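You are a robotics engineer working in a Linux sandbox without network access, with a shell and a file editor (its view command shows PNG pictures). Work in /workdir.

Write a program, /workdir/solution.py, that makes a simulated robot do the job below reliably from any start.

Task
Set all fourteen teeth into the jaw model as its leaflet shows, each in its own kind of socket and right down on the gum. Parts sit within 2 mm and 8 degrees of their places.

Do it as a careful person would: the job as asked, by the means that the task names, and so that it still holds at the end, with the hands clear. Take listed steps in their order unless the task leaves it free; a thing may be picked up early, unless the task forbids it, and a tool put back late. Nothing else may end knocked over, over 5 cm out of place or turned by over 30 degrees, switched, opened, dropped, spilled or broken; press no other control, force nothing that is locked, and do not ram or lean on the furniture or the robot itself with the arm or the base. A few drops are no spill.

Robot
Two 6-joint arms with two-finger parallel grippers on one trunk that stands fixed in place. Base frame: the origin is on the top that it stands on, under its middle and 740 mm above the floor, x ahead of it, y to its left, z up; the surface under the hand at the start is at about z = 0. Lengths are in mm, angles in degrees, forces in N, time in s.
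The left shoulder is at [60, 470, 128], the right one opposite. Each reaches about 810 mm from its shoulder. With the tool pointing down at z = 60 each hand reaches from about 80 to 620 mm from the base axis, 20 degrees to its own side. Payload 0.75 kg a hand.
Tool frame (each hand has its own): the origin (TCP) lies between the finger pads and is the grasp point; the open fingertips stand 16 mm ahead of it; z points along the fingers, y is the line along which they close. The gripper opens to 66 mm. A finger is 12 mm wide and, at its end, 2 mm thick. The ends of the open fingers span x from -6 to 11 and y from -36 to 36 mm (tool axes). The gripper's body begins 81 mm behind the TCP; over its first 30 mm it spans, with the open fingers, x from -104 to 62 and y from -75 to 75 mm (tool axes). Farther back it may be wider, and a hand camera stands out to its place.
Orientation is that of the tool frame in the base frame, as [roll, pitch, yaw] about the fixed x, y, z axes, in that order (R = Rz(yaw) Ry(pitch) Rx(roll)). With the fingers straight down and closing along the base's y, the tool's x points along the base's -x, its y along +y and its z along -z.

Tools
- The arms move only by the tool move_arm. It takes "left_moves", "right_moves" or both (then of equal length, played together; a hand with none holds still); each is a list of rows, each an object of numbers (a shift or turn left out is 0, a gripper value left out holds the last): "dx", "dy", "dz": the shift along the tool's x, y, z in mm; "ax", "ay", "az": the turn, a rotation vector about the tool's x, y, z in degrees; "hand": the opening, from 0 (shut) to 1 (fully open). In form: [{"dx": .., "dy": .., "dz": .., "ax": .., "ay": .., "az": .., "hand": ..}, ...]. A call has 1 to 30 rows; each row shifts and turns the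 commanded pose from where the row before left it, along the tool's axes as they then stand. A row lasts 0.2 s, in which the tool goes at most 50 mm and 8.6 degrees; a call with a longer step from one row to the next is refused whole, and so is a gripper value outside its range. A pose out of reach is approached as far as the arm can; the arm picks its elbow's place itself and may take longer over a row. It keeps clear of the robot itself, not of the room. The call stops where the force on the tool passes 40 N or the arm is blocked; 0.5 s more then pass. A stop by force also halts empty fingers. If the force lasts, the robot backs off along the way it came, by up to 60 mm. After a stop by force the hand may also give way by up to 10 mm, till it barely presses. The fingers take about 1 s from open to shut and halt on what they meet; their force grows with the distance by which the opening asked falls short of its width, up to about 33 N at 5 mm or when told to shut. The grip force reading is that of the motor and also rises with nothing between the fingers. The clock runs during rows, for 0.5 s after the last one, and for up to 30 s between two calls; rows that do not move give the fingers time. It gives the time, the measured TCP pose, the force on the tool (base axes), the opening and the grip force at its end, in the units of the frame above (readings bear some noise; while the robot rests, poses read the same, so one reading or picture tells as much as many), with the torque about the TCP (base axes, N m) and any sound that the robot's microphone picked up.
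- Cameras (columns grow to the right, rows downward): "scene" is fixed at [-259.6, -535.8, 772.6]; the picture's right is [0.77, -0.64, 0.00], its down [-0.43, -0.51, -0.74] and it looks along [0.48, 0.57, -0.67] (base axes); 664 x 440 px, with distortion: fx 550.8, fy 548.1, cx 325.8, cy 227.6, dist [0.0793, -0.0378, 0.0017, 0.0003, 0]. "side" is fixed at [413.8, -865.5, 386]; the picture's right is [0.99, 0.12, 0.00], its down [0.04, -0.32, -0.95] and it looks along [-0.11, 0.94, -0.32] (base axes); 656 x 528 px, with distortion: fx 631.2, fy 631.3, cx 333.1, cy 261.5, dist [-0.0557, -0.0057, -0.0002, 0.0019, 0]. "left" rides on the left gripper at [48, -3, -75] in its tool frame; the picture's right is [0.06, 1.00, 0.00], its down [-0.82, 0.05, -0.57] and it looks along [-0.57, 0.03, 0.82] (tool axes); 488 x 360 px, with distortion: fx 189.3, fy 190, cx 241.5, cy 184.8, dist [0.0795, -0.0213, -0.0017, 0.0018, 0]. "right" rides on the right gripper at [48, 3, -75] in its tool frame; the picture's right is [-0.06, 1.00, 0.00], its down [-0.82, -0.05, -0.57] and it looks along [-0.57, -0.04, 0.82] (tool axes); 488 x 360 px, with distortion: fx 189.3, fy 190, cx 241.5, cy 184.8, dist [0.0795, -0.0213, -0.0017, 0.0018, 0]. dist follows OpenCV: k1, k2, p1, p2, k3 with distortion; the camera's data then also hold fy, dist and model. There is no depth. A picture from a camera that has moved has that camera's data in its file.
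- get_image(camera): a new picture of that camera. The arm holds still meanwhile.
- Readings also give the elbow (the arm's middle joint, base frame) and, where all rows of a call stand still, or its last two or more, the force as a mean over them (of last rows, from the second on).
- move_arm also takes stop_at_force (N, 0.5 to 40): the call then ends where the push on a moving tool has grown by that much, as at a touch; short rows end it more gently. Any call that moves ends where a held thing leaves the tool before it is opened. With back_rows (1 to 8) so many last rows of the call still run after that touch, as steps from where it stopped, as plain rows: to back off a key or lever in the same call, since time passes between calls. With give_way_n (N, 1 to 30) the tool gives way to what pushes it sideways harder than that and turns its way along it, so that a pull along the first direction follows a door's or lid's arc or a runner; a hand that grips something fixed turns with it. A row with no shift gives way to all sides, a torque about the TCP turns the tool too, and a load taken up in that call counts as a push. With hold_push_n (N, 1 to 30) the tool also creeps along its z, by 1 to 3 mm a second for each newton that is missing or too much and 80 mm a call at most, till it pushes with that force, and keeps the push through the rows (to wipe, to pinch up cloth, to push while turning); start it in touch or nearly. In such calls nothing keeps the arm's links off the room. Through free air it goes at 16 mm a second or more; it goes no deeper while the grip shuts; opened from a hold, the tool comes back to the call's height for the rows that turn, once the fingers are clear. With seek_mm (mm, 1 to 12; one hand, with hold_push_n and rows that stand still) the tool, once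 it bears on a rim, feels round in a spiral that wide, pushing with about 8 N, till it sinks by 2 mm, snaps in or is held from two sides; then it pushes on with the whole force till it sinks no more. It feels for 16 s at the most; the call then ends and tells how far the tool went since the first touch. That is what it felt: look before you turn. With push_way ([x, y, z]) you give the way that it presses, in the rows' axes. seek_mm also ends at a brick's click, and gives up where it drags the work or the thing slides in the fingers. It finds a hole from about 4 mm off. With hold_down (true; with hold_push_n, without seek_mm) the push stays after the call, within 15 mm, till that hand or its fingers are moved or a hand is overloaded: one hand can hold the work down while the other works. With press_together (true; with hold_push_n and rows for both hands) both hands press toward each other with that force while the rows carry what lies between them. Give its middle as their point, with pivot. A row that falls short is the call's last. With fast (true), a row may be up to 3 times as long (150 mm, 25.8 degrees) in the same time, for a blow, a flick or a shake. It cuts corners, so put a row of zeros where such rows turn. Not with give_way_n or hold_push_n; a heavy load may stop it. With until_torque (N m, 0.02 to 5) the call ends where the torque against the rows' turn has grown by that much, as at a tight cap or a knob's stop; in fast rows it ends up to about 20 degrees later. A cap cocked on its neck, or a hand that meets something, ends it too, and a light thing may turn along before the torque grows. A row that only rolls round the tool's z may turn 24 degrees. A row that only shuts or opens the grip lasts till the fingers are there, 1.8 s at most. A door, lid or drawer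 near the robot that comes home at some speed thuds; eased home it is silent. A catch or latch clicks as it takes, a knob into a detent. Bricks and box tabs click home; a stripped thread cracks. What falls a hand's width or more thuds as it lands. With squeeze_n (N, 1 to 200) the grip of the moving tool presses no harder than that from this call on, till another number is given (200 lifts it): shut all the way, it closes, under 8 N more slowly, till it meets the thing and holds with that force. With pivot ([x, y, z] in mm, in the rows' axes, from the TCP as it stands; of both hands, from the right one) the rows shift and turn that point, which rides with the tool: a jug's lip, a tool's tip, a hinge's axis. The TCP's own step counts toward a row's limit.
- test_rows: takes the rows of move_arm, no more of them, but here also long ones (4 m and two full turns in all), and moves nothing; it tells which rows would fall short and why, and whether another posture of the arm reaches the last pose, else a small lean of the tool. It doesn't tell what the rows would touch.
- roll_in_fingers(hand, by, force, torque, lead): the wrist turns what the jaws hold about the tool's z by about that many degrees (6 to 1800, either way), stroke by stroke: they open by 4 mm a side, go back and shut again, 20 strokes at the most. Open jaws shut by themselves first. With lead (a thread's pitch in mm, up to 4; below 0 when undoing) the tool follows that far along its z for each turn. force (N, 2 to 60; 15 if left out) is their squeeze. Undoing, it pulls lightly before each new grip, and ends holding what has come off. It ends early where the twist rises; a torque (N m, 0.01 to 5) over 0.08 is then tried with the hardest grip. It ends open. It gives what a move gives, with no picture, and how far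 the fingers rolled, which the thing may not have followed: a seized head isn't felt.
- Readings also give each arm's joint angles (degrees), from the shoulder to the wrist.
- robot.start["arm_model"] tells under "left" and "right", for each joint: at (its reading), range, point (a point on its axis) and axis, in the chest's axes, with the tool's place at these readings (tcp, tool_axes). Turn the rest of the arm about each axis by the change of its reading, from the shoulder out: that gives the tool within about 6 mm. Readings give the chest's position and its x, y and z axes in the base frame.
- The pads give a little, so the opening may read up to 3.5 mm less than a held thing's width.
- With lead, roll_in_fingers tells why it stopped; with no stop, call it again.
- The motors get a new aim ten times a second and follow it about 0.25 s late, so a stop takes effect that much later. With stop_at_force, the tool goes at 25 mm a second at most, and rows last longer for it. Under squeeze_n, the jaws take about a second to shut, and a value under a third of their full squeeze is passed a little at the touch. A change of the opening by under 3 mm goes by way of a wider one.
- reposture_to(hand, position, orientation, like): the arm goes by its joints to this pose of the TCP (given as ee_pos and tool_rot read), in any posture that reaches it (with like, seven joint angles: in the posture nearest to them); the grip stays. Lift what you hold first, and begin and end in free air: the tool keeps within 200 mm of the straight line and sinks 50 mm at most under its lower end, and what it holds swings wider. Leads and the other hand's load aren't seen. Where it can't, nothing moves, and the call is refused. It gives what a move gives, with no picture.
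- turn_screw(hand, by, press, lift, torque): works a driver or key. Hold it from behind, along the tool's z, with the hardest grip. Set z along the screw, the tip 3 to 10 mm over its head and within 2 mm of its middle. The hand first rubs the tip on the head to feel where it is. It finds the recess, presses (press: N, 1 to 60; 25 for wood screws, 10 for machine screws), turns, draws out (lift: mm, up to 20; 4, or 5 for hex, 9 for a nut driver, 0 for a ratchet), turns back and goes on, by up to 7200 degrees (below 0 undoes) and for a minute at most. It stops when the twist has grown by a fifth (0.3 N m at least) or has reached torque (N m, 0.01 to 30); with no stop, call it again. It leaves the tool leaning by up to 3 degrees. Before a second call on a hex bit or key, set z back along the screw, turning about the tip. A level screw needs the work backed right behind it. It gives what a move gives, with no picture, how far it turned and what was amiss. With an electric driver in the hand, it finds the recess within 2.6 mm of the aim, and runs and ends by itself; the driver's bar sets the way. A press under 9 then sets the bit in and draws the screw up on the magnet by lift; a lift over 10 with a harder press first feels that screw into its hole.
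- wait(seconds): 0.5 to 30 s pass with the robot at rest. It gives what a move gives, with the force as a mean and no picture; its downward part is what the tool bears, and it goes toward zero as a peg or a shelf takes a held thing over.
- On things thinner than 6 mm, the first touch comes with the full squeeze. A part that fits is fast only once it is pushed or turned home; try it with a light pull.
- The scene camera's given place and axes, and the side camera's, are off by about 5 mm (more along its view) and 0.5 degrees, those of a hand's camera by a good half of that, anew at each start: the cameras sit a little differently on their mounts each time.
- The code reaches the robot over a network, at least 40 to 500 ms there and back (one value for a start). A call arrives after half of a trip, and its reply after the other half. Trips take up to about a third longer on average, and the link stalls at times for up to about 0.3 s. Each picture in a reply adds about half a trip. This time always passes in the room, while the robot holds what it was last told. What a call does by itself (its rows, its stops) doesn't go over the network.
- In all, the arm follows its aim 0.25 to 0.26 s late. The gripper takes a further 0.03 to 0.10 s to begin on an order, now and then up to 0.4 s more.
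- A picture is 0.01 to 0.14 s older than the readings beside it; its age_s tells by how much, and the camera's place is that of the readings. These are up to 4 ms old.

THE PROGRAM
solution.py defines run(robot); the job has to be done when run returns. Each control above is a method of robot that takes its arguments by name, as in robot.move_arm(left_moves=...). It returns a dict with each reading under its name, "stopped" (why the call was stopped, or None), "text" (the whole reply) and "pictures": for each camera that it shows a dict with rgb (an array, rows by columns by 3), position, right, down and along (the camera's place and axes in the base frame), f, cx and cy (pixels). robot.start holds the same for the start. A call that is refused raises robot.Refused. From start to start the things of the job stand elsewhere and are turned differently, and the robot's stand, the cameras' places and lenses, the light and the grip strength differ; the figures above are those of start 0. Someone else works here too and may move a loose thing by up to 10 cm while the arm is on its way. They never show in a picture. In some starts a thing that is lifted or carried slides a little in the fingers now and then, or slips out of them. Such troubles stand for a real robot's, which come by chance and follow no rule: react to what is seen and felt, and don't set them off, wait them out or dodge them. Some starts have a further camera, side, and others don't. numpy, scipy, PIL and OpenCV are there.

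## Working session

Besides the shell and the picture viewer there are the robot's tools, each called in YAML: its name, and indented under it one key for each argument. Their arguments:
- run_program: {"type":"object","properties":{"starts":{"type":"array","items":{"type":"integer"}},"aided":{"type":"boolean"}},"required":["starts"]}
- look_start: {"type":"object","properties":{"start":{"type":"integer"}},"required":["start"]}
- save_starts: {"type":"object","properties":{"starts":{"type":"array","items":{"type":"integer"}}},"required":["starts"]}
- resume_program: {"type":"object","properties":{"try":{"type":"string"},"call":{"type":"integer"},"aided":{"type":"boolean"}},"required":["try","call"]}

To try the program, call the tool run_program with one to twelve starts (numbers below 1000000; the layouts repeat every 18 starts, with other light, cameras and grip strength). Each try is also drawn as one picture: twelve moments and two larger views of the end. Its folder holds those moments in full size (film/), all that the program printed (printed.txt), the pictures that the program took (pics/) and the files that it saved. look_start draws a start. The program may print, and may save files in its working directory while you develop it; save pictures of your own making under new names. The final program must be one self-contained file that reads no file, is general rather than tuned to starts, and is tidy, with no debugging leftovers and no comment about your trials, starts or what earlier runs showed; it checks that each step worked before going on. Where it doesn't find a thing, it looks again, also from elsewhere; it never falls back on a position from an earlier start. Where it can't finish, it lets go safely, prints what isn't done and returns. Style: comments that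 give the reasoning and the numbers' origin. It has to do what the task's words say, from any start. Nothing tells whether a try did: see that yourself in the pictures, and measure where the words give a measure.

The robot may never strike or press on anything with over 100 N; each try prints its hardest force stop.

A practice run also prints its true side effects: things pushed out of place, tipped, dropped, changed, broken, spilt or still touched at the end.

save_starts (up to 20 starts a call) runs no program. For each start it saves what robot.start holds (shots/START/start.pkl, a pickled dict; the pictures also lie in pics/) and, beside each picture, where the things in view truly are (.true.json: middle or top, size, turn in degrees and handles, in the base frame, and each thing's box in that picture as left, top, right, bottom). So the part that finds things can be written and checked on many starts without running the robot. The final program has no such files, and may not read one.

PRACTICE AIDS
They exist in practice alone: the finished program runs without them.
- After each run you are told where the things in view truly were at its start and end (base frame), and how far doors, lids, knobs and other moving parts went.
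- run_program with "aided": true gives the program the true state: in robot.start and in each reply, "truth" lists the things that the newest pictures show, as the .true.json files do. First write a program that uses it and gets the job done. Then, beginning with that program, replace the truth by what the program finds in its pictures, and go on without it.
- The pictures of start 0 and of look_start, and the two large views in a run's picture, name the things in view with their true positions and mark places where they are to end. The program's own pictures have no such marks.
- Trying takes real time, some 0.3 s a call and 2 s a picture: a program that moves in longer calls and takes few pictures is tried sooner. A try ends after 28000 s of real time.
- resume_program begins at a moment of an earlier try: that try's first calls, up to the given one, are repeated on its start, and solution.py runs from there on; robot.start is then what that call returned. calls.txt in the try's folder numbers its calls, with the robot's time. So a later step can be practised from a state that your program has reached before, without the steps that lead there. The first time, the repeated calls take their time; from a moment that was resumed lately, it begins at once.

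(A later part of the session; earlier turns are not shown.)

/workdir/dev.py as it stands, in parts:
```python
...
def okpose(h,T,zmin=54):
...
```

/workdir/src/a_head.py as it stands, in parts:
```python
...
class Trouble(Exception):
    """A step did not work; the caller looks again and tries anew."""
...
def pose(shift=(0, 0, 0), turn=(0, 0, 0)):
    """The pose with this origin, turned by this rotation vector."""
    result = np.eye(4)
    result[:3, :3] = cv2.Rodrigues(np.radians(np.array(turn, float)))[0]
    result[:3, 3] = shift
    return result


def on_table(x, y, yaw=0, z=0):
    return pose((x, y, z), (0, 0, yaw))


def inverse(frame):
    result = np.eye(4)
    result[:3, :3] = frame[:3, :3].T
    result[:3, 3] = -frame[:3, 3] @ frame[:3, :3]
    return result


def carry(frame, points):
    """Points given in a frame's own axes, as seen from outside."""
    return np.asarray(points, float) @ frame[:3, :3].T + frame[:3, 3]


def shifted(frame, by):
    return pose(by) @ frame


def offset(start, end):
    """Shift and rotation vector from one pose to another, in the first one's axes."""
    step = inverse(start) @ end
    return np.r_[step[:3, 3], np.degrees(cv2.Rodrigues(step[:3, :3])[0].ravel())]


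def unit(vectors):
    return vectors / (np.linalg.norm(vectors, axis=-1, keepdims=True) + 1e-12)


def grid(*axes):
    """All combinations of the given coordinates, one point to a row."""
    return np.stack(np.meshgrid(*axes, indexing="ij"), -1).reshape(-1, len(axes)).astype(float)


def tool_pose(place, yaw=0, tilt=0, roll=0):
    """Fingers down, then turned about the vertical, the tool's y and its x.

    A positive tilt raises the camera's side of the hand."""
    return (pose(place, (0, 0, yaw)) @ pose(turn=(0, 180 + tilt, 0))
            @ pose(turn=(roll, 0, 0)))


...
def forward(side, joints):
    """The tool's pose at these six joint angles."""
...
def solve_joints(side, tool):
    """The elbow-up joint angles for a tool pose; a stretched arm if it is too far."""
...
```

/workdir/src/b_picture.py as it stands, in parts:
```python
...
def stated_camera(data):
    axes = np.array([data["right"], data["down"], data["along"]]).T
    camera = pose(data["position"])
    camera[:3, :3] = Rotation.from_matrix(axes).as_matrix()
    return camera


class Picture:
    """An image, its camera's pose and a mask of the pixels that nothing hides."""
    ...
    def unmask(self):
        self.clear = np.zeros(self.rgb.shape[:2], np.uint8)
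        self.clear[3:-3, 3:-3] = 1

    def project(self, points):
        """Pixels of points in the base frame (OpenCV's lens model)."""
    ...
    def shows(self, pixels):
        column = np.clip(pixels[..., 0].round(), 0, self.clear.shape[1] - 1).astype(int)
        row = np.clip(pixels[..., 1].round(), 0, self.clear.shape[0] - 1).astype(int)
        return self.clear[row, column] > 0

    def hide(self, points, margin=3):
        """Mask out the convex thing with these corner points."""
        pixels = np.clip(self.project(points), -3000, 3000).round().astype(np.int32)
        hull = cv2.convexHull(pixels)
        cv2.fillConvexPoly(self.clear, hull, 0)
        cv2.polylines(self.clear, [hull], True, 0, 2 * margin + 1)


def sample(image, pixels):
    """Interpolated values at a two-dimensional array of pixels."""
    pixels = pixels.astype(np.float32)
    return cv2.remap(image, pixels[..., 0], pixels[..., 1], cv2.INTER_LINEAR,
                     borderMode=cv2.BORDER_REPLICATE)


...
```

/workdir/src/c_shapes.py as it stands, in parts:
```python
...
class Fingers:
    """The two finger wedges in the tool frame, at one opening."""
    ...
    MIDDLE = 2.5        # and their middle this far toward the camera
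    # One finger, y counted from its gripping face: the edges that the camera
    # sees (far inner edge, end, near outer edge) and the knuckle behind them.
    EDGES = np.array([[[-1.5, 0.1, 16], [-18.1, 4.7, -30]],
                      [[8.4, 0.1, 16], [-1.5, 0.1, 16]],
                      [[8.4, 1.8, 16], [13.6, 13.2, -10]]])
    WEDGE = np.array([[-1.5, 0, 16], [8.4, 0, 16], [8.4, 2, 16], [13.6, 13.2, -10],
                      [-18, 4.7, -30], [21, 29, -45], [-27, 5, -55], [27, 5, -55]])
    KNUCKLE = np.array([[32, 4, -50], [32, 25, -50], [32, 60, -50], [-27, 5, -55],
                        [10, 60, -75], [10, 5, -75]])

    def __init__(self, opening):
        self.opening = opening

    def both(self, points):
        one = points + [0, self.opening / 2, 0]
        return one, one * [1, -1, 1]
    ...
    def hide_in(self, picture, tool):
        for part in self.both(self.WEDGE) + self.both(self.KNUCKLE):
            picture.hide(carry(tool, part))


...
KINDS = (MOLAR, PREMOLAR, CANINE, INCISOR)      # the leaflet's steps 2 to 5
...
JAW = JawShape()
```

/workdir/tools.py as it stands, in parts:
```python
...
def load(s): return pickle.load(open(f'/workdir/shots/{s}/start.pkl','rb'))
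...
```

View /workdir/v/a.png

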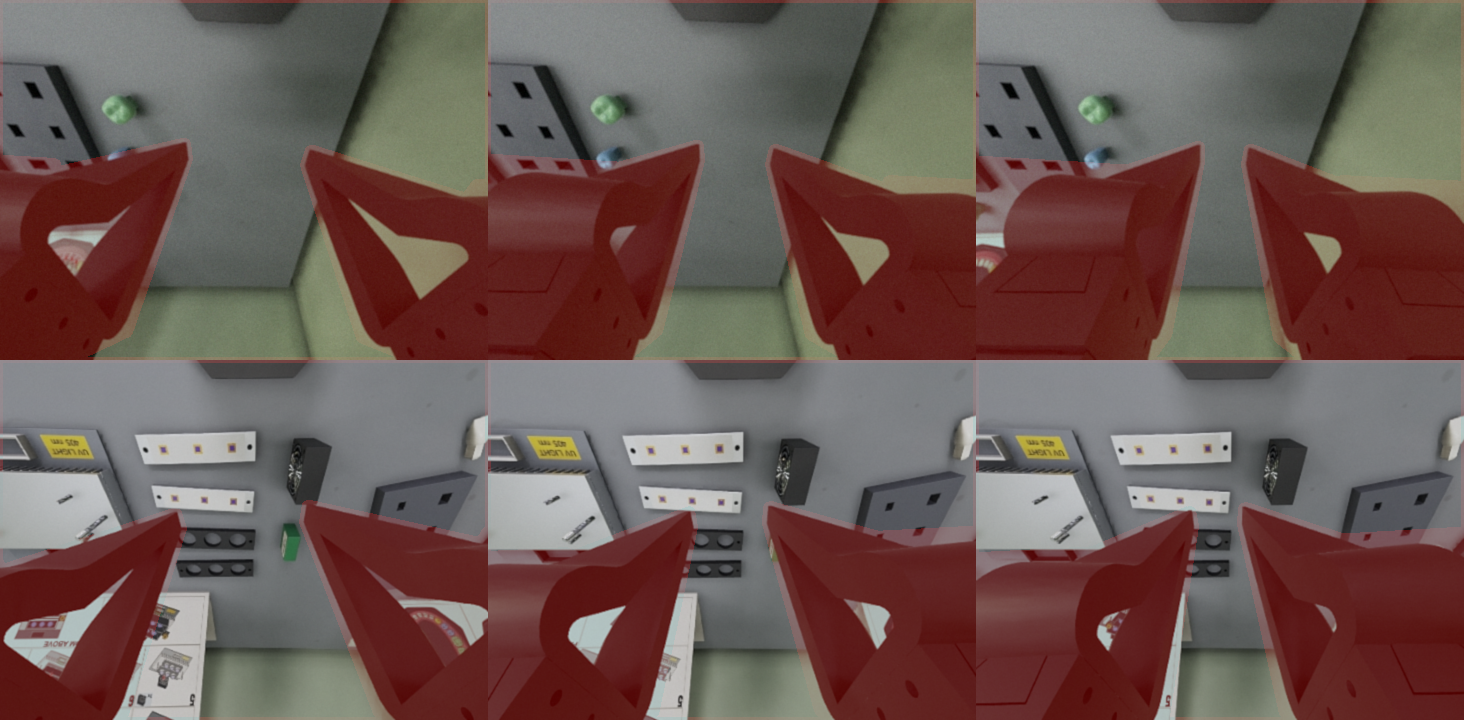

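```bash
cd /workdir/src; sed -i 's/KNUCKLE = np.array(\[\[32, 4, -50\], \[32, 25, -50\], \[32, 60, -50\]/KNUCKLE = np.array([[31, 4, -50], [31, 25, -50], [31, 60, -50]/' c_shapes.py
cat > e_arm.py <<'E'
# -------------------------------------------------------------------- arms

def read_pose(reply, side):
    tool = pose(reply[side + "_ee_pos"])
    tool[:3, :3] = Rotation.from_euler("xyz", reply[side + "_tool_rot"], degrees=True).as_matrix()
    return tool


class Arm:
    """One arm, steered in joint angles.

    Three sets of angles are kept apart: aim (what the motors were told), read
    (what they report) and joints (read plus the calibrated zero errors)."""

    # Friction makes a joint rest short of its aim; on turning back, the aim has
    # to cross this much dead band before the joint follows (measured in free air).
    SLACK = np.array([0.28, 1.1, 0.8, 0.6, 0.7, 0.6])
    ROW_MM, ROW_DEGREES = 40, 8      # a little under the limits of one row

    def __init__(self, robot, side):
        self.robot, self.side = robot, side
        self.take_readings(robot.start)
        self.aim = self.read.copy()
        self.heading = np.zeros(6)      # the way each joint was last driven
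        self.zero = np.zeros(6)
        self.mount = (inverse(read_pose(robot.start, side))
                      @ stated_camera(robot.start["pictures"][side]))

    def take_readings(self, reply):
        self.reply = reply
        self.read = solve_joints(self.side, read_pose(reply, self.side))
        self.opening = reply[self.side + "_width"]
        self.force = np.array(reply[self.side + "_force"])

    @property
    def joints(self):
        return self.read + self.zero

    @property
    def tool(self):
        return forward(self.side, self.joints)

    def rows_between(self, start, end, row_mm):
        count = 1
        while True:
            poses = [forward(self.side, q) for q in np.linspace(start, end, count + 1)]
            steps = np.array([offset(a, b) for a, b in zip(poses, poses[1:])])
            excess = max(np.linalg.norm(steps[:, :3], axis=1).max() / row_mm,
                         np.linalg.norm(steps[:, 3:], axis=1).max() / self.ROW_DEGREES)
            if excess <= 1:
                return [dict(zip(("dx", "dy", "dz", "ax", "ay", "az"), map(float, s))) for s in steps]
            count = int(np.ceil(count * excess))

    def play(self, rows, **options):
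        for first in range(0, len(rows), 30):
            reply = self.robot.move_arm(**{self.side + "_moves": rows[first:first + 30]}, **options)
            self.take_readings(reply)
            if reply["stopped"] or any("out of reach" in key for key in reply):
                self.aim, self.heading = self.read.copy(), np.zeros(6)
                raise Trouble(f"the {self.side} arm stopped: {reply['stopped'] or 'out of reach'}")

    def send(self, aims, row_mm=ROW_MM, **options):
        rows = [row for a, b in zip([self.aim] + aims, aims) for row in self.rows_between(a, b, row_mm)]
        self.aim = aims[-1]
        self.play(rows, **options)

    def follow(self, waypoints, row_mm=ROW_MM, **options):
        """Go through these joint angles, aiming ahead of each by its friction."""
        aims, here, lead = [], self.joints, self.aim - self.read
        for there in waypoints:
            heading = np.sign(there - here) * (np.abs(there - here) > self.SLACK / 12)
            heading = np.where(heading == 0, self.heading, heading)
            if np.any(heading != self.heading):
                lead = lead + (heading - self.heading) * self.SLACK / 2
                aims.append(here - self.zero + lead)
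            aims.append(there - self.zero + lead)
            here, self.heading = there, heading
        self.send(aims, row_mm, **options)

    def settle(self, tool, within=0.5, tries=4):
        """Correct until the tool rests this near its place; returns what is left."""
        for attempt in range(tries + 1):
            miss = offset(self.tool, tool)
            error = np.linalg.norm(miss * [1, 1, 0.5, 0.4, 0.4, 0.4])
            if error < within or attempt == tries:
                return error
            self.follow([solve_joints(self.side, tool)], 10)

    def grip(self, opening, **options):
        self.play([{"hand": float(np.clip(opening / 66, 0, 1))}], **options)

    def look(self):
        data = self.robot.get_image(camera=self.side)["pictures"][self.side]
        picture = Picture(data, self.tool @ self.mount)
        Fingers(self.opening).hide_in(picture, self.tool)
        return picture


E
cat > d_find.py <<'E'
# ----------------------------------------------------------- finding things

def best_placement(picture, evidence, height, inside, outside, centre, span, yaws, cell=2.0):
    """Slide and turn a flat pattern over a level plane; returns score and pose.

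    evidence is an image that is 1 where it looks like the thing and 0 where
    not. The pattern's inside points should find it, its outside points not."""
    radius = int(np.linalg.norm(np.vstack([inside, outside])[:, :2], axis=1).max() / cell) + 1
    size = radius + int(span / cell)
    axis = np.arange(-size, size + 1) * cell
    pixels = picture.project(grid(axis + centre[0], axis + centre[1], [height])).reshape(len(axis), -1, 2)
    plan = (sample(evidence.astype(np.float32), pixels) - 0.3) * picture.shows(pixels)
    best = (-np.inf, None)
    for yaw in yaws:
        kernel = np.zeros((2 * radius + 1, 2 * radius + 1), np.float32)
        for points, weight in ((inside, 1.0), (outside, -1.0)):
            cells = (carry(on_table(0, 0, yaw), points)[:, :2] / cell).round().astype(int) + radius
            np.add.at(kernel, tuple(cells.T), weight / len(points))
        scores = cv2.matchTemplate(plan.astype(np.float32), kernel, cv2.TM_CCORR)
        i, j = np.unravel_index(scores.argmax(), scores.shape)
        if scores[i, j] > best[0]:
            best = (scores[i, j], on_table(centre[0] + axis[i + radius], centre[1] + axis[j + radius], yaw))
    return best


def yaw_of(frame):
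    return np.degrees(np.arctan2(frame[1, 0], frame[0, 0]))


def pinkness(picture):
    """1 on the gum: red well over green, without the lack of blue of yellow things."""
    red, green, blue = picture.rgb.transpose(2, 0, 1)
    share = (red - green - np.maximum(green - blue, 0)) / (red + green + 20)
    return np.clip((share - 0.06) / 0.08, 0, 1)


def search_jaw(picture, centre, span, yaws):
    sides = JAW.cuts[:2 * len(JAW.ridge), 0]
    outward = JAW.cut_axes[:, 1]
    return best_placement(picture, pinkness(picture), JAW.TOP, sides - 2 * outward[:len(sides)],
                          JAW.cuts[:, 4] + 11 * outward, centre, span, yaws)


E
cat > f_calib.py <<'E'
def calibrate(arms, sightings, jaw, mounts):
    """Find the joints' zero errors, the cameras' mounts and the jaw's place.

    A sighting holds an arm, its read angles and its camera's pose in the jaw's
    frame. mounts are the cameras' poses as measured against the fingers."""
    zero_spread = np.array([1.2, 0.5, 0.5, 3, 3, 3])      # degrees, as the arms come
    mount_spread = np.array([0.4, 0.4, 0.3, 0.2, 0.2, 0.1])
    sighting_spread = np.array([0.7, 0.7, 0.7, 0.2, 0.2, 0.2])

    def unpack(values):
        parts = dict(zip(arms, values[3:].reshape(len(arms), 2, 6)))
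        return (jaw @ on_table(*values[:3]),
                {arm: part[0] * zero_spread for arm, part in parts.items()},
                {arm: mounts[arm] @ pose(*(part[1] * mount_spread).reshape(2, 3))
                 for arm, part in parts.items()})

    def errors(values):
        place, zero, mount = unpack(values)
        misses = np.array([offset(forward(arm.side, read + zero[arm]) @ mount[arm], place @ camera)
                           for arm, read, camera in sightings]) / sighting_spread
        # A sighting that fits none of the others is damped instead of believed.
        misses /= (1 + np.mean(misses ** 2, 1, keepdims=True) / 6) ** 0.4
        return np.r_[values[:3] / 20, values[3:], misses.ravel()]

    jaw, zero, mount = unpack(least_squares(errors, np.zeros(3 + 12 * len(arms)), max_nfev=15).x)
    for arm in arms:
        arm.zero, arm.mount = zero[arm], mount[arm]
    return jaw


E
cd /workdir; cat > rec.py <<'E'
import pickle, numpy as np
class Rec:
    """records every call; can replay the first n of an earlier record"""
    def __init__(s,robot,replay=None,n=0):
        s.r=robot; s.old=pickle.load(open(replay,'rb')) if replay else None; s.n=n
        s.start=s.old[0][2] if replay else robot.start; s.log=[('start',{},s.start)]
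        s.Refused=robot.Refused if robot else type('Refused',(Exception,),{})
    def __getattr__(s,name):
        def call(**kw):
            k=len(s.log)
            if s.old and k<=s.n:
                if k>=len(s.old): raise SystemExit('end of record')
                if s.old[k][0]!=name: raise SystemExit(f'replay diverged at {k}: {s.old[k][0]} vs {name}')
                r=s.old[k][2]
            else:
                try: r=getattr(s.r,name)(**kw)
                except s.Refused as e: r=('refused',str(e))
            s.log.append((name,kw,r))
            if isinstance(r,tuple): raise s.Refused(r[1])
            return r
        return call
    def save(s): pickle.dump(s.log,open('rec.pkl','wb'))
E
cat > expbase.py <<'E'
exec(''.join(open(f'/workdir/src/{n}.py').read() for n in('a_head','b_picture','c_shapes','d_find','e_arm','f_calib')))
import dev,pickle
from rec import Rec
np.set_printoptions(precision=2,suppress=True,linewidth=200)
def ok(arm,T,z=54): return dev.okpose(arm.side,T,z) is not None
def travel(arm,T):
    A=arm.tool
    for lift in(0,40,80,120):
        way=[]
        if lift:
            for X in(A,T):
                X=X.copy(); X[2,3]=max(X[2,3],70+lift); X[:2,3]+=(SHOULDER[arm.side][:2]-X[:2,3])*.05; way.append(X)
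        qs=[solve_joints(arm.side,X) for X in way+[T]]
        if all(ok(arm,forward(arm.side,q),52) for a,b in zip([arm.joints]+qs,qs) for q in np.linspace(a,b,12)[1:]): arm.follow(qs); return True
    return False
def line(arm,T,n=3,**k):
    A=arm.tool; d=offset(A,T); arm.follow([solve_joints(arm.side,A@pose(d[:3]*f,d[3:]*f)) for f in np.arange(1,n+1)/n],**k)
def setup(robot,sides=('left','right')):
    arms={s:Arm(robot,s) for s in SHOULDER}; mounts={}; park={s:tool_pose((230,480 if s=='left' else -480,200)) for s in arms}
    for s,a in arms.items():
        T=a.tool; T[:2,3]+=(SHOULDER[s][:2]-T[:2,3])*.1; a.follow([solve_joints(s,T),solve_joints(s,park[s])])
        p=a.look(); p.unmask(); f=Fit(p,Fingers(a.opening),a.tool,(4,4,4,.35,.35,.35),(20,20,12,8,4,2,2),pivot=p.camera); a.mount=mounts[a]=inverse(f.pose)@p.camera; print('fingers',f.share,a.mount[:3,3])
    d=robot.get_image(camera='scene')['pictures']['scene']; sc,jaw=search_jaw(Picture(d,stated_camera(d)),(300,0),260,np.arange(0,360,6)); print('scene jaw',sc,jaw[:2,3],yaw_of(jaw))
    rng=np.random.default_rng(1); S=[]
    for s in sides:
        a=arms[s]; n=0
        for _ in range(9000):
            c=jaw[:3,3]+[0,0,20]; T=tool_pose(np.r_[c[:2]+rng.uniform(-110,110,2)+[0,60 if s=='left' else -60],rng.uniform(85,170)],rng.uniform(-180,180),rng.uniform(-35,35),rng.uniform(-20,20))
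            d=c-carry(T,(48,0,-75))
            if (T[:3,:3]@[-.3,0,.95])@unit(d)<.93 or not ok(a,T,65) or not travel(a,T): continue
            p=a.look(); sc,g=search_jaw(p,jaw[:2,3],40,yaw_of(jaw)+np.arange(-9,10,3)); f=Fit(p,JAW,g,(8,8,8,4,4,4),(14,14,10,8,5,3,2,2),pivot=shifted(g,(0,0,37)))
            print(s,round(sc,2),round(f.share,2),round(f.count),f.doubt,offset(jaw,f.pose))
            if f.share>.6: S.append((a,a.read,inverse(f.pose)@p.camera)); jaw=calibrate(list(arms.values()),S,jaw,mounts); n+=1
            if n==6: break
        travel(a,park[s])
    print('jaw',jaw[:2,3],yaw_of(jaw),[a.zero for a in arms.values()])
    return arms,jaw,park
def tr(robot,name,near):
    ts=[t for t in robot.log[-1][2].get('truth',[]) if t['name'].startswith(name)]
    if not ts: return None
    t=min(ts,key=lambda t:np.linalg.norm(np.array(t['centre'][:2])-near[:2])); return t['centre'],t['yaw'],t['tilt']
E
cat > solution.py <<'E'
import sys; sys.path.insert(0,'/workdir')
from expbase import *
def run(robot):
    robot=Rec(robot)
    try: go(robot)
    finally: robot.save()
def go(robot):
    arms,jaw,park=setup(robot); print('calls',len(robot.log)); free=list(JAW.sockets)
    for side,a in arms.items():
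      for kind in KINDS:
        best=None
        for t in robot.start['truth']:
            if not t['name'].startswith(kind.name) or t['tilt']: continue
            for f1 in(0,180):
                G=tool_pose((0,0,kind.grip_height-6.5),f1,0)@pose((-2.5,0,-16)); P=on_table(*t['centre'][:2],t['yaw'])
                if not(ok(a,P@G,10) and ok(a,shifted(P@G,(0,0,80)),10)): continue
                for i,(k,S) in enumerate(free):
                    for f2 in(0,180):
                        S2=jaw@S@on_table(0,0,f2,-16)
                        if k is kind and ok(a,S2@G,10) and ok(a,shifted(S2@G,(0,0,55)),10):
                            c=-solve_joints(side,S2@G)[2]-solve_joints(side,P@G)[2]*.3
                            if best is None or c<best[0]: best=(c,t,P,G,i,S@on_table(0,0,f2))
        if best is None: continue
        _,t,P,G,i,S=best; free.pop(i); print('=====',side,kind.name,t['centre'],t['yaw'])
        a.grip(2*kind.half_width[1]+14)
        if not travel(a,shifted(P@G,(0,0,70))): print('no way'); continue
        line(a,shifted(P@G,(0,0,38)),row_mm=15)
        p=a.look(); fs=[Fit(p,kind,shifted(P,(x,y,0)),(6,6,1,.5,.5,3),(8,6,4,3,2,2)) for x in(-6,0,6) for y in(-6,0,6)]; f=max(fs,key=lambda f:f.share)
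        print('look',round(f.share,2),offset(P,f.pose),f.doubt); P=f.pose
        for z in(28,0):
            T=shifted(P@G,(0,0,z)); line(a,T,2,row_mm=10); print(' down',z,offset(T,a.tool))
            for _ in range(3):
                if a.settle(T,.5,0)<.5: break
                a.settle(T,.5,1); print('    settle',offset(T,a.tool))
        p=a.look(); f=Fit(p,kind,P,(2,2,1,.5,.5,2),(5,3,2,2)); print('around',round(f.share,2),offset(inverse(G),inverse(a.tool)@f.pose),f.doubt); H0=inverse(a.tool)@f.pose
        a.grip(0); print('closed',a.opening,a.reply[side+'_gripper_force'],a.force)
        p=a.look(); p.unmask(); f=Fit(p,kind,a.tool@H0,(2,2,2,4,4,4),(5,3,2,2),pivot=shifted(a.tool@H0,(0,0,24))); print('held',round(f.share,2),offset(H0,inverse(a.tool)@f.pose),f.doubt,tr(robot,kind.name,P[:3,3]))
        line(a,shifted(a.tool,(0,0,85)),row_mm=25)
        H=inverse(G); W=jaw@S
        if not travel(a,shifted(W@G,(0,0,40))): print('no way 2'); return
        line(a,shifted(W@G,(0,0,18)),2,row_mm=12)
        for z in(9,3):
            p=a.look(); p.unmask(); f=Fit(p,kind,a.tool@H,(2,2,1,4,4,4),(5,3,2,2),pivot=a.tool@H@pose((0,0,24))); H=inverse(a.tool)@f.pose
            print('inhand',round(f.share,2),offset(inverse(G),H),f.doubt,a.opening,tr(robot,kind.name,W[:3,3]))
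            Fingers(a.opening).hide_in(p,a.tool); p.hide(carry(f.pose,kind.points))
            for k,s in JAW.sockets:
                if not any(s is s2 for _,s2 in free) and np.linalg.norm(s[:3,3]-S[:3,3])>1: p.hide(carry(jaw@s,k.crown-[0,0,16]))
            f=Fit(p,JAW,W@inverse(S),(2,2,1,.4,.4,.6),(6,4,3,2,2),pivot=W); print('jaw',round(f.share,2),round(f.count),f.change,f.doubt); W=f.pose@S
            print('   root over socket',offset(W,a.tool@H))
            T=shifted(W,(0,0,z))@inverse(H); line(a,T,1,row_mm=6); print(' down',z,offset(T,a.tool))
            for _ in range(3):
                if a.settle(T,.5,0)<.5: break
                a.settle(T,.5,1); print('    settle',offset(T,a.tool))
        for z in(-2,-6,-10,-14,-18,-22,-26):
            lead=a.aim-a.read if z==-2 else lead
            a.send([solve_joints(side,shifted(W,(0,0,z))@inverse(H))-a.zero+lead],4); print('  push',z,offset(W,a.tool@H),a.force,a.opening)
        p=a.look(); p.unmask(); f=Fit(p,kind,a.tool@H,(2,2,3,4,4,4),(5,3,2,2),pivot=a.tool@H@pose((0,0,24))); print('pushed',round(f.share,2),offset(W,f.pose),tr(robot,kind.name,W[:3,3]))
        a.send([a.read+lead]); a.grip(2*kind.half_width[1]+8); line(a,shifted(a.tool,(0,0,50)),row_mm=15); p=a.look(); print('after',tr(robot,kind.name,W[:3,3]),'socket',W[:2,3],yaw_of(W),tr(robot,'jaw',W[:3,3]))
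      travel(a,park[side])
E
```

```text
(no output)
```

run_program:
  starts: [4]
  aided: true

```text
start 4: the program ran to its end; ended at 324 s after 238 calls; force stops 0; side effects: none; picture: runs/008_start4/film.png
truly, at the start (base frame, mm): jaw model base middle [304.0, -8.0, 19.0], turned -92.0 degrees; incisor tooth middle [172.0, -168.0, 23.0], turned 146.0 degrees; incisor tooth middle [430.0, -104.0, 23.0], turned -112.0 degrees; canine tooth middle [246.0, -303.0, 25.0], turned 37.0 degrees; premolar tooth middle [169.0, 249.0, 21.0], turned -155.0 degrees; premolar tooth middle [461.0, 268.0, 21.0], turned 171.0 degrees; molar tooth middle [146.0, 52.0, 21.0], turned 160.0 degrees; molar tooth middle [302.0, 306.0, 21.0], turned 174.0 degrees; incisor tooth middle [328.0, -290.0, 23.0], turned 152.0 degrees; incisor tooth middle [367.0, 323.0, 23.0], turned 33.0 degrees; canine tooth middle [437.0, -161.0, 25.0], turned -62.0 degrees; premolar tooth middle [104.0, -41.0, 21.0], turned -8.0 degrees; premolar tooth middle [448.0, -24.0, 21.0], turned 169.0 degrees; molar tooth middle [468.0, -211.0, 21.0], turned -130.0 degrees; molar tooth middle [446.0, 139.0, 21.0], turned -156.0 degrees; tooth rack middle [310.0, -190.0, 11.0], turned -90.0 degrees
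truly, at the end (base frame, mm): jaw model base middle [304.0, -8.0, 19.0], turned -92.0 degrees; incisor tooth middle [246.0, -31.0, 42.0], turned 118.0 degrees; incisor tooth middle [430.0, -104.0, 23.0], turned -112.0 degrees; canine tooth middle [246.0, -303.0, 25.0], turned 37.0 degrees; premolar tooth middle [278.0, 137.0, 11.0], turned -75.0 degrees; premolar tooth middle [461.0, 268.0, 21.0], turned 171.0 degrees; molar tooth middle [318.0, -80.0, 40.0], turned -15.0 degrees; molar tooth middle [323.0, 63.0, 40.0], turned -170.0 degrees; incisor tooth middle [328.0, -290.0, 23.0], turned 152.0 degrees; incisor tooth middle [248.0, 20.0, 42.0], turned -122.0 degrees; canine tooth middle [437.0, -161.0, 25.0], turned -62.0 degrees; premolar tooth middle [104.0, -41.0, 21.0], turned -8.0 degrees; premolar tooth middle [448.0, -24.0, 21.0], turned 169.0 degrees; molar tooth middle [468.0, -211.0, 21.0], turned -130.0 degrees; molar tooth middle [446.0, 139.0, 21.0], turned -156.0 degrees; cooling fan middle [245.0, -405.0, 30.0], turned 0.0 degrees
   8.23  -1.45] ([318.0, -80.0, 42.0], -15.0, 1)
after ([318.0, -80.0, 40.0], -15.0, 0) socket [319.06 -76.03] -14.006967174983775 ([304.0, -8.0, 19.0], -92.0, 0)
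===== right incisor [172.0, -168.0, 23.0] 146.0
look 0.94 [-1.52 -2.7   1.08 -0.1   0.16 -1.05] [0.2  0.19 0.6  0.34 0.33 1.32]
 down 28 [-2.38  0.69 -0.18  0.01 -0.12  0.22]
    settle [ 1.29 -0.31  0.23  0.11 -0.01  0.12]
    settle [-0.72  0.22  1.05  0.13  0.16 -0.48]
    settle [-1.88 -0.87  0.45  0.4  -0.42  0.13]
 down 0 [ 2.23  0.95 -1.86 -0.06  0.25 -0.38]
    settle [-0.63  0.57  0.83 -0.17 -0.02  0.31]
    settle [-0.38 -0.25  0.46  0.13 -0.04  0.22]
    settle [ 0.13 -0.24  0.46  0.13 -0.04 -0.08]
around 0.87 [ 0.1  -0.43  0.62 -0.1   0.23  1.62] [0.13 0.13 0.34 0.27 0.25 0.88]
closed 15.2 33.5 [-0.6 -1.6  0.1]
held 0.9 [-0.13  0.37 -0.29 -0.14 -0.19 -1.03] [0.28 0.07 0.42 0.3  0.39 1.13] ([171.0, -168.0, 23.0], 146.0, 0)
inhand 0.86 [ 0.07  0.08  0.73 -0.04 -0.53 -0.46] [0.28 0.06 0.41 0.29 0.39 1.12] 15.2 ([248.0, -29.0, 76.0], 120.0, 1)
jaw 0.87 124 [ 0.55  0.53  0.57 -0.5  -0.28 -0.04] [0.08 0.07 0.25 0.16 0.18 0.06]
   root over socket [ 0.2  -3.55 16.84 -0.18 -0.06  0.21]
 down 9 [ 1.19 -0.09  0.19  0.22  0.18  0.56]
    settle [-0.76  1.12  0.85 -0.2  -0.52 -0.44]
    settle [ 0.83 -1.1   2.39  0.32  0.07  0.25]
    settle [-0.7  -1.2   0.61  0.4  -0.35 -0.13]
inhand 0.89 [-0.05 -0.08  0.23 -0.64 -0.4   0.36] [0.28 0.06 0.4  0.31 0.4  1.17] 15.2 ([244.0, -32.0, 67.0], 119.0, 1)
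jaw 0.89 123 [ 0.09 -0.37  0.06  0.04 -0.05 -0.04] [0.07 0.06 0.23 0.14 0.18 0.05]
   root over socket [-1.1   1.57  7.83 -0.23  0.53  1.  ]
 down 3 [ 4.01  1.91 -5.54 -1.07  1.03  0.29]
    settle [-4.5  -0.39  1.68  0.46 -0.77 -0.49]
    settle [ 1.32 -0.84  0.37  0.4   0.37  0.29]
    settle [-0.81  0.85  3.07 -0.42 -0.31 -0.42]
  push -2 [-0.13 -0.32 -0.1  -0.21  0.12  0.42] [ 3.1  4.6 -0.4] 15.2
  push -6 [ 0.39 -0.97 -0.28 -0.4  -0.09  0.43] [2.5 5.9 1.1] 15.2
  push -10 [ 1.   -1.89 -0.36 -0.59 -0.3   0.43] [2.5 3.4 5.5] 15.2
  push -14 [ 0.76 -2.19 -0.72 -0.79 -0.41  0.14] [ 2.3  3.8 10. ] 15.2
  push -18 [ 1.31 -2.54 -0.97 -1.08 -0.72  0.15] [ 1.3  1.7 12.7] 15.2
  push -22 [ 1.98 -1.87 -2.15 -1.17 -0.83  0.16] [-1.  -3.7 14.7] 15.2
  push -26 [ 1.63 -0.86 -9.39 -0.97 -0.73  0.28] [ 0.3 -1.3  7.2] 15.2
pushed 0.77 [-2.22 -0.17 -7.62  1.06  9.9  -1.21] ([246.0, -29.0, 50.0], 117.0, 8)
after ([246.0, -31.0, 42.0], 118.0, 0) socket [246.58 -28.16] 118.24776110135802 ([304.0, -8.0, 19.0], -92.0, 0)
```

```bash
cd /workdir; head -150 runs/008_start4/printed.txt | cut -c1-170
```

```text
fingers 0.9775804406182044 [ 45.31  -6.21 -67.65]
fingers 0.9772482051379316 [ 48.65   6.33 -76.26]
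scene jaw 0.6082108 [304.  -6.] -90.00000000000001
left 0.6 0.43 148 [0.36 0.21 0.28 0.16 0.13 0.12] [ -5.6   18.08  15.11  -2.79  -2.26 -14.38]
left 0.72 0.92 238 [0.09 0.06 0.11 0.17 0.16 0.04] [11.34 -4.12  3.36 -0.5  -2.36 -3.73]
left 0.69 0.93 277 [0.06 0.07 0.14 0.17 0.11 0.05] [2.27 3.5  1.89 0.34 0.31 0.22]
left 0.67 0.47 160 [0.3  0.13 0.35 0.2  0.13 0.12] [-11.99   6.73   7.92  -4.55   0.19  -9.49]
left 0.89 0.93 354 [0.05 0.1  0.12 0.1  0.07 0.06] [ 0.96 -0.81  0.65 -0.38  0.06 -0.03]
left 0.85 0.92 312 [0.06 0.05 0.12 0.13 0.08 0.05] [-0.17  0.1  -0.96  0.33 -0.07 -0.08]
left 0.77 0.94 316 [0.09 0.07 0.08 0.09 0.13 0.05] [-0.87 -0.97 -0.56 -0.1   0.17 -0.02]
left 0.76 0.93 292 [0.04 0.05 0.11 0.11 0.1  0.05] [ 1.38 -0.22  0.87 -0.23 -0.17 -0.05]
right 0.66 0.93 370 [0.21 0.14 0.22 0.11 0.08 0.07] [ 7.84 -5.23  2.89 -1.13  0.27  1.35]
right 0.77 0.96 299 [0.1  0.12 0.18 0.12 0.09 0.07] [ 0.18 -2.69  1.22 -0.54  0.23  0.4 ]
right 0.78 0.96 336 [0.1  0.08 0.16 0.11 0.09 0.07] [ 1.23 -0.71 -0.11 -0.31 -0.18  0.12]
right 0.7 0.91 291 [0.09 0.07 0.1  0.1  0.15 0.06] [-0.92 -0.28 -1.37  0.29  0.28 -0.13]
right 0.61 0.94 285 [0.07 0.15 0.15 0.08 0.14 0.07] [ 0.72 -0.72 -2.33  0.05 -0.33  0.12]
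right 0.66 0.45 137 [0.12 0.13 0.22 0.2  0.12 0.13] [ 6.92  5.05  4.56 -7.54  0.87  9.86]
right 0.78 0.94 350 [0.09 0.08 0.15 0.14 0.18 0.06] [-0.57 -0.17 -0.85 -0.27 -0.34 -0.02]
jaw [306.43  -4.61] -91.3726273993334 [array([ 0.1 ,  0.5 , -0.39,  2.  ,  1.75, -2.33]), array([ 1.17,  0.36, -0.43, -1.34, -1.51,  2.37])]
calls 40
===== left molar [302.0, 306.0, 21.0] 174.0
look 0.93 [ 4.06 -3.86 -0.54  0.02 -0.59  1.17] [0.12 0.23 0.25 0.47 0.28 0.61]
 down 28 [ 0.39  1.59  1.31 -0.26 -0.   -0.79]
    settle [-0.74 -3.   -0.33  0.66 -0.23  0.77]
    settle [ 1.03  1.96 -0.71 -0.87  0.25 -0.47]
    settle [-1.96 -0.49  0.18  0.67 -0.29  0.27]
 down 0 [ 2.16  0.74 -0.89 -0.27 -0.01  0.16]
    settle [ 0.14 -0.55  1.39  0.12  0.54 -0.32]
    settle [-1.39  0.36 -0.37 -0.37 -0.22  0.27]
    settle [-0.56 -1.19 -0.41  0.66 -0.24  0.04]
around 0.89 [-0.38  1.99 -0.65  0.84  0.29 -0.31] [0.09 0.13 0.11 0.28 0.23 0.39]
closed 27.1 33.1 [-2.9  3.   0.6]
held 0.84 [ 0.64 -1.18 -0.04  0.36 -0.24 -0.11] [0.08 0.03 0.12 0.33 0.28 0.46] ([302.0, 307.0, 21.0], 174.0, 1)
inhand 0.87 [-0.13  0.36 -0.36  0.2   0.82 -0.94] [0.08 0.04 0.11 0.36 0.24 0.44] 27.1 ([326.0, 61.0, 76.0], -170.0, 2)
jaw 0.87 137 [ 0.64 -0.56 -0.98  0.27 -0.11  0.03] [0.06 0.06 0.21 0.08 0.14 0.05]
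   root over socket [-2.74  2.72 19.6  -0.03  1.45 -0.9 ]
 down 9 [ 1.2  -0.31  0.78 -0.13 -0.26 -0.17]
    settle [ 2.48 -1.26  0.86  0.25  0.35  0.14]
    settle [-1.48 -0.48  0.9   0.18 -0.55 -0.07]
    settle [ 1.53  0.39  1.12 -0.07  0.46 -0.15]
inhand 0.87 [-0.24  0.42 -0.22  0.5   1.2  -1.64] [0.07 0.04 0.11 0.33 0.23 0.43] 27.1 ([325.0, 63.0, 65.0], -169.0, 2)
jaw 0.85 123 [-0.21 -0.1   0.03 -0.    0.03  0.03] [0.06 0.06 0.2  0.08 0.14 0.05]
   root over socket [-1.7   0.59  7.98  0.35  0.81 -0.58]
 down 3 [-0.79  1.95 -4.9  -0.94  0.09  0.28]
    settle [ 0.02 -2.33  0.29  0.65 -0.04 -0.12]
    settle [ 0.61  1.72  1.22 -0.45  0.1   0.3 ]
    settle [ 0.31 -1.45  1.04  0.36 -0.26 -0.12]
  push -2 [-0.96 -0.95 -0.83 -0.04  0.33  0.09] [ 3.3 -5.9 -2.1] 27.1
  push -6 [-1.03 -0.95 -0.72 -0.04  0.43  0.08] [ 3.4 -5.2  0.7] 27.1
  push -10 [-0.69  1.17 -1.27  0.37  0.63 -0.02] [ 1.9 -3.8  2.8] 27.1
  push -14 [-0.08  0.76 -2.47  0.36  0.52 -0.13] [ 2.  -1.8  6.1] 27.1
  push -18 [ 0.23  0.45 -5.78  0.47  0.61 -0.25] [-1.3  0.7  4.4] 27.1
  push -22 [ 0.33  0.35 -8.27  0.37  0.61 -0.26] [-2.1  3.2  5.2] 27.1
  push -26 [  0.27   0.35 -13.08   0.37   0.6   -0.29] [-2.2  3.4  4.4] 27.1
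pushed 0.8 [  3.51  -0.24 -13.27  -1.06  -6.8    1.46] ([323.0, 63.0, 44.0], -168.0, 1)
after ([323.0, 63.0, 40.0], -170.0, 0) socket [322.7   67.18] -168.80925040895997 ([304.0, -8.0, 19.0], -92.0, 0)
===== left premolar [169.0, 249.0, 21.0] -155.0
look 0.95 [ 2.7  -2.17 -0.33  0.16  0.16  0.37] [0.15 0.16 0.4  0.33 0.28 1.18]
 down 28 [ 0.34 -0.32  0.19  0.15  0.03 -0.12]
 down 0 [-0.73  0.14 -0.07  0.15 -0.01  0.16]
    settle [ 1.34  0.57 -0.44 -0.36  0.18 -0.34]
    settle [-0.86 -0.61  0.81  0.46 -0.22  0.27]
    settle [ 1.04  1.43  0.56 -0.27  0.19 -0.43]
around 0.91 [ 1.08 -1.89  1.61 -0.4  -0.39 -1.11] [0.09 0.11 0.17 0.24 0.22 0.76]
closed 21.4 32.9 [ 3.  -4.7 -0.3]
held 0.81 [-0.82  1.46  0.65 -0.8  -0.98 -0.64] [0.17 0.05 0.24 0.23 0.32 0.93] ([170.0, 248.0, 21.0], -155.0, 1)
inhand 0.9 [ 0.51 -0.22  1.15 -1.33  0.15 -0.61] [0.14 0.04 0.2  0.24 0.26 0.7 ] 21.4 ([280.0, 45.0, 76.0], 30.0, 2)
jaw 0.88 149 [-0.29  0.25 -0.61  0.1   0.29 -0.15] [0.07 0.05 0.22 0.11 0.13 0.05]
   root over socket [ 2.68 -3.   19.14 -1.91 -0.28 -0.12]
 down 9 [ 0.96  0.51 -1.04  0.12 -0.04 -0.06]
    settle [ 1.34 -1.13  0.44 -0.21  0.15  0.44]
    settle [-1.88 -0.68  3.17 -0.18 -0.44  0.05]
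    settle [ 1.08  2.04  3.09 -0.58  0.35 -0.63]
inhand 0.9 [ 0.24 -0.47  1.5  -1.84  0.22 -1.13] [0.14 0.05 0.2  0.24 0.26 0.73] 21.4 ([275.0, 47.0, 63.0], 30.0, 1)
jaw 0.83 114 [ 0.11 -0.22  0.19  0.23 -0.21 -0.19] [0.06 0.09 0.27 0.18 0.21 0.11]
   root over socket [-1.7   2.4   6.12 -0.17  0.62  0.31]
 down 3 [-2.01 -1.07 -4.61  0.68 -0.36  0.26]
    settle [ 1.32  0.66  0.97 -0.35  0.51  0.02]
    settle [ 1.01 -0.85  0.8   0.29 -0.18 -0.01]
    settle [ 0.85  0.81  1.26 -0.15  0.21  0.61]
  push -2 [ 0.14  0.13  3.4   0.12 -0.09  0.21] [ 0.5 -0.2 -2.5] 21.4
  push -6 [-0.11 -2.47  3.53 -0.59 -0.08  0.21] [ 2.5 -2.9  0.5] 21.4
  push -10 [ 0.1  -4.1   3.49 -0.98 -0.07  0.21] [ 0.8 -1.9  1.5] 21.4
  push -14 [ 0.91 -5.55  2.25 -1.38  0.04  0.4 ] [ 1.1 -2.2  2.5] 21.4
  push -18 [ 0.97 -6.53  0.83 -1.58  0.04  0.39] [-1.2  1.5  7.7] 21.4
  push -22 [ 0.8  -8.72  0.58 -2.07  0.17  0.09] [-0.4 -0.9 13.7] 21.4
  push -26 [ 0.83 -9.45  0.45 -2.47  0.18  0.09] [ 1.1 -0.8 17.5] 21.4
pushed 0.88 [ 0.85 -8.77  0.57 -0.79 -0.01  2.13] ([282.0, 39.0, 58.0], 30.0, 1)
after ([278.0, 136.0, 11.0], -75.0, 89) socket [277.57  49.86] 30.186947239078002 ([304.0, -8.0, 19.0], -92.0, 0)
===== left incisor [367.0, 323.0, 23.0] 33.0
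look 0.91 [-0.2   5.33  0.5   0.08  0.19  0.67] [0.2  0.2  0.6  0.37 0.34 1.36]
 down 28 [-1.6   0.17 -1.25 -0.29 -0.43  0.01]
    settle [ 1.51 -0.41  0.38 -0.02  0.49  0.13]
    settle [-1.63  0.24 -0.58  0.02 -0.52  0.11]
    settle [ 1.07 -0.48 -0.02  0.09  0.3  -0.08]
 down 0 [-0.16  0.87 -0.89 -0.06 -0.1  -0.03]
    settle [ 0.82 -0.24  1.01 -0.07  0.18  0.29]
    settle [-0.3  -0.55  0.28  0.24 -0.27 -0.63]
    settle [ 0.94  0.31  0.51 -0.07  0.19  0.28]
around 0.91 [-1.98  0.19 -1.19  0.49  0.05  0.61] [0.12 0.12 0.27 0.27 0.26 0.84]
closed 15.2 33.6 [ 3.7 -0.9 -0.3]
held 0.81 [-0.28 -0.39 -0.05 -0.39  0.09  0.69] [0.31 0.06 0.41 0.42 0.45 1.38] ([367.0, 323.0, 23.0], 33.0, 0)
inhand 0.63 [-2.57 -0.44 -2.28 -1.32  1.7  -0.21] [0.29 0.06 0.41 0.37 0.42 1.19] 15.2 ([252.0, 19.0, 76.0], -121.0, 1)
jaw 0.9 146 [ 0.35 -0.56 -0.73  0.03 -0.17 -0.09] [0.06 0.05 0.24 0.13 0.18 0.05]
   root over socket [-3.29  3.7  15.41 -1.05  1.7  -0.23]
 down 9 [ 0.71 -1.19  4.62 -0.37 -0.46 -0.29]
    settle [-0.47  1.02 -0.45  0.07 -0.12  0.3 ]
    settle [ 1.27  0.1  -2.1   0.16  0.37  0.08]
    settle [ 0.03  0.   -2.    0.11 -0.04 -0.21]
inhand 0.68 [-2.9  -0.44 -3.69 -1.58  1.71  0.23] [0.31 0.06 0.46 0.41 0.46 1.25] 15.2 ([247.0, 19.0, 71.0], -121.0, 2)
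jaw 0.92 145 [0.21 0.23 0.22 0.13 0.1  0.02] [0.06 0.06 0.25 0.12 0.18 0.04]
   root over socket [-0.53 -0.15  9.36 -0.29 -0.06  0.63]
 down 3 [-1.43 -0.7  -0.46  0.24  0.11  0.39]
    settle [-1.78 -0.76  0.55 -0.19 -0.43 -0.2 ]
    settle [ 2.54  0.63  2.16 -0.12  0.28  0.  ]
    settle [-1.79  0.89  2.57 -0.2  -0.62  0.22]
  push -2 [-0.63 -1.05  0.08 -0.11  0.11 -0.02] [  3.5 -10.1   0.3] 15.2
  push -6 [-0.94 -1.21 -2.24 -0.12  0.01  0.07] [  4.3 -10.    0. ] 15.2
  push -10 [-0.61 -0.72 -3.57  0.17 -0.21  0.07] [ 2.7 -7.2  0.8] 15.2
  push -14 [-1.52 -0.24 -5.37  0.36 -0.22  0.06] [ 2.4 -5.   1.8] 15.2
  push -18 [-1.9   0.25 -8.29  0.55 -0.33  0.05] [ 2.2 -3.6  1.8] 15.2
  push -22 [ -1.96  -0.05 -10.4    0.64  -0.44   0.04] [ 1.4 -2.7  2.5] 15.2
  push -26 [ -1.74   0.24 -12.41   0.84  -0.56   0.04] [ 0.1 -1.2  3.1] 15.2
pushed 0.68 [ -3.78   0.47 -10.5    2.49   1.69   1.44] ([248.0, 20.0, 50.0], -121.0, 4)
after ([248.0, 20.0, 42.0], -122.0, 0) socket [247.67  21.95] -121.14266000244746 ([304.0, -8.0, 19.0], -92.0, 0)
===== right molar [146.0, 52.0, 21.0] 160.0
look 0.96 [ 0.58 -1.45  1.14  0.03  0.12  0.67] [0.21 0.2  0.24 0.42 0.43 0.62]
 down 28 [-1.56  0.33 -2.28 -0.58 -0.06 -0.2 ]
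    settle [-0.35 -0.98 -2.53 -0.18  0.13  0.3 ]
    settle [-0.76 -0.09 -1.19  0.23 -0.1  -0.39]
    settle [ 1.28  0.45  1.58 -0.18  0.15  0.6 ]
 down 0 [-1.53  1.06 -0.49 -0.08 -0.27 -0.49]
    settle [ 1.83 -0.84  2.07  0.23  0.36  0.6 ]
    settle [-1.76 -0.14  1.54  0.22 -0.28 -0.4 ]
    settle [ 1.24 -0.18  1.83  0.02  0.05  0.1 ]
around 0.94 [-1.59 -0.16  1.77 -0.46  0.34  0.16] [0.09 0.14 0.12 0.3  0.22 0.42]
closed 27.1 33.1 [-0.6 -1.9 -0.3]
held 0.9 [-0.7  -0.09  1.   -0.45  0.49  0.21] [0.09 0.04 0.13 0.32 0.25 0.48] ([146.0, 51.0, 21.0], 160.0, 0)
inhand 0.83 [-1.94 -0.69  3.09 -1.66 -0.38  1.21] [0.09 0.04 0.14 0.37 0.26 0.53] 27.1 ([317.0, -79.0, 81.0], -14.0, 1)
jaw 0.91 128 [-0.43  0.3   0.63  0.33 -0.24 -0.09] [0.08 0.06 0.21 0.08 0.14 0.05]
   root over socket [-1.4   0.13 23.64 -1.57 -0.6   1.25]
 down 9 [-0.85  0.18 -0.73 -0.18 -0.25  0.02]
    settle [ 1.75  1.3   2.09 -0.07  0.04  0.  ]
    settle [-1.94  0.43  0.98 -0.28 -0.25 -0.08]
    settle [ 2.1  -1.85 -1.25  0.35  0.24  0.51]
inhand 0.82 [-1.89 -0.29  3.31 -0.89 -0.15  0.57] [0.1  0.05 0.14 0.34 0.27 0.55] 27.1 ([322.0, -79.0, 68.0], -16.0, 2)
jaw 0.89 140 [-0.44  0.02 -0.57 -0.07  0.06 -0.04] [0.08 0.06 0.2  0.08 0.12 0.05]
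   root over socket [ 2.81  2.37 11.1   1.18 -0.06 -1.12]
 down 3 [ 0.5   0.15 -1.89  0.37  0.46 -0.63]
    settle [-2.24  1.82 -0.37 -0.45 -0.4   0.09]
```

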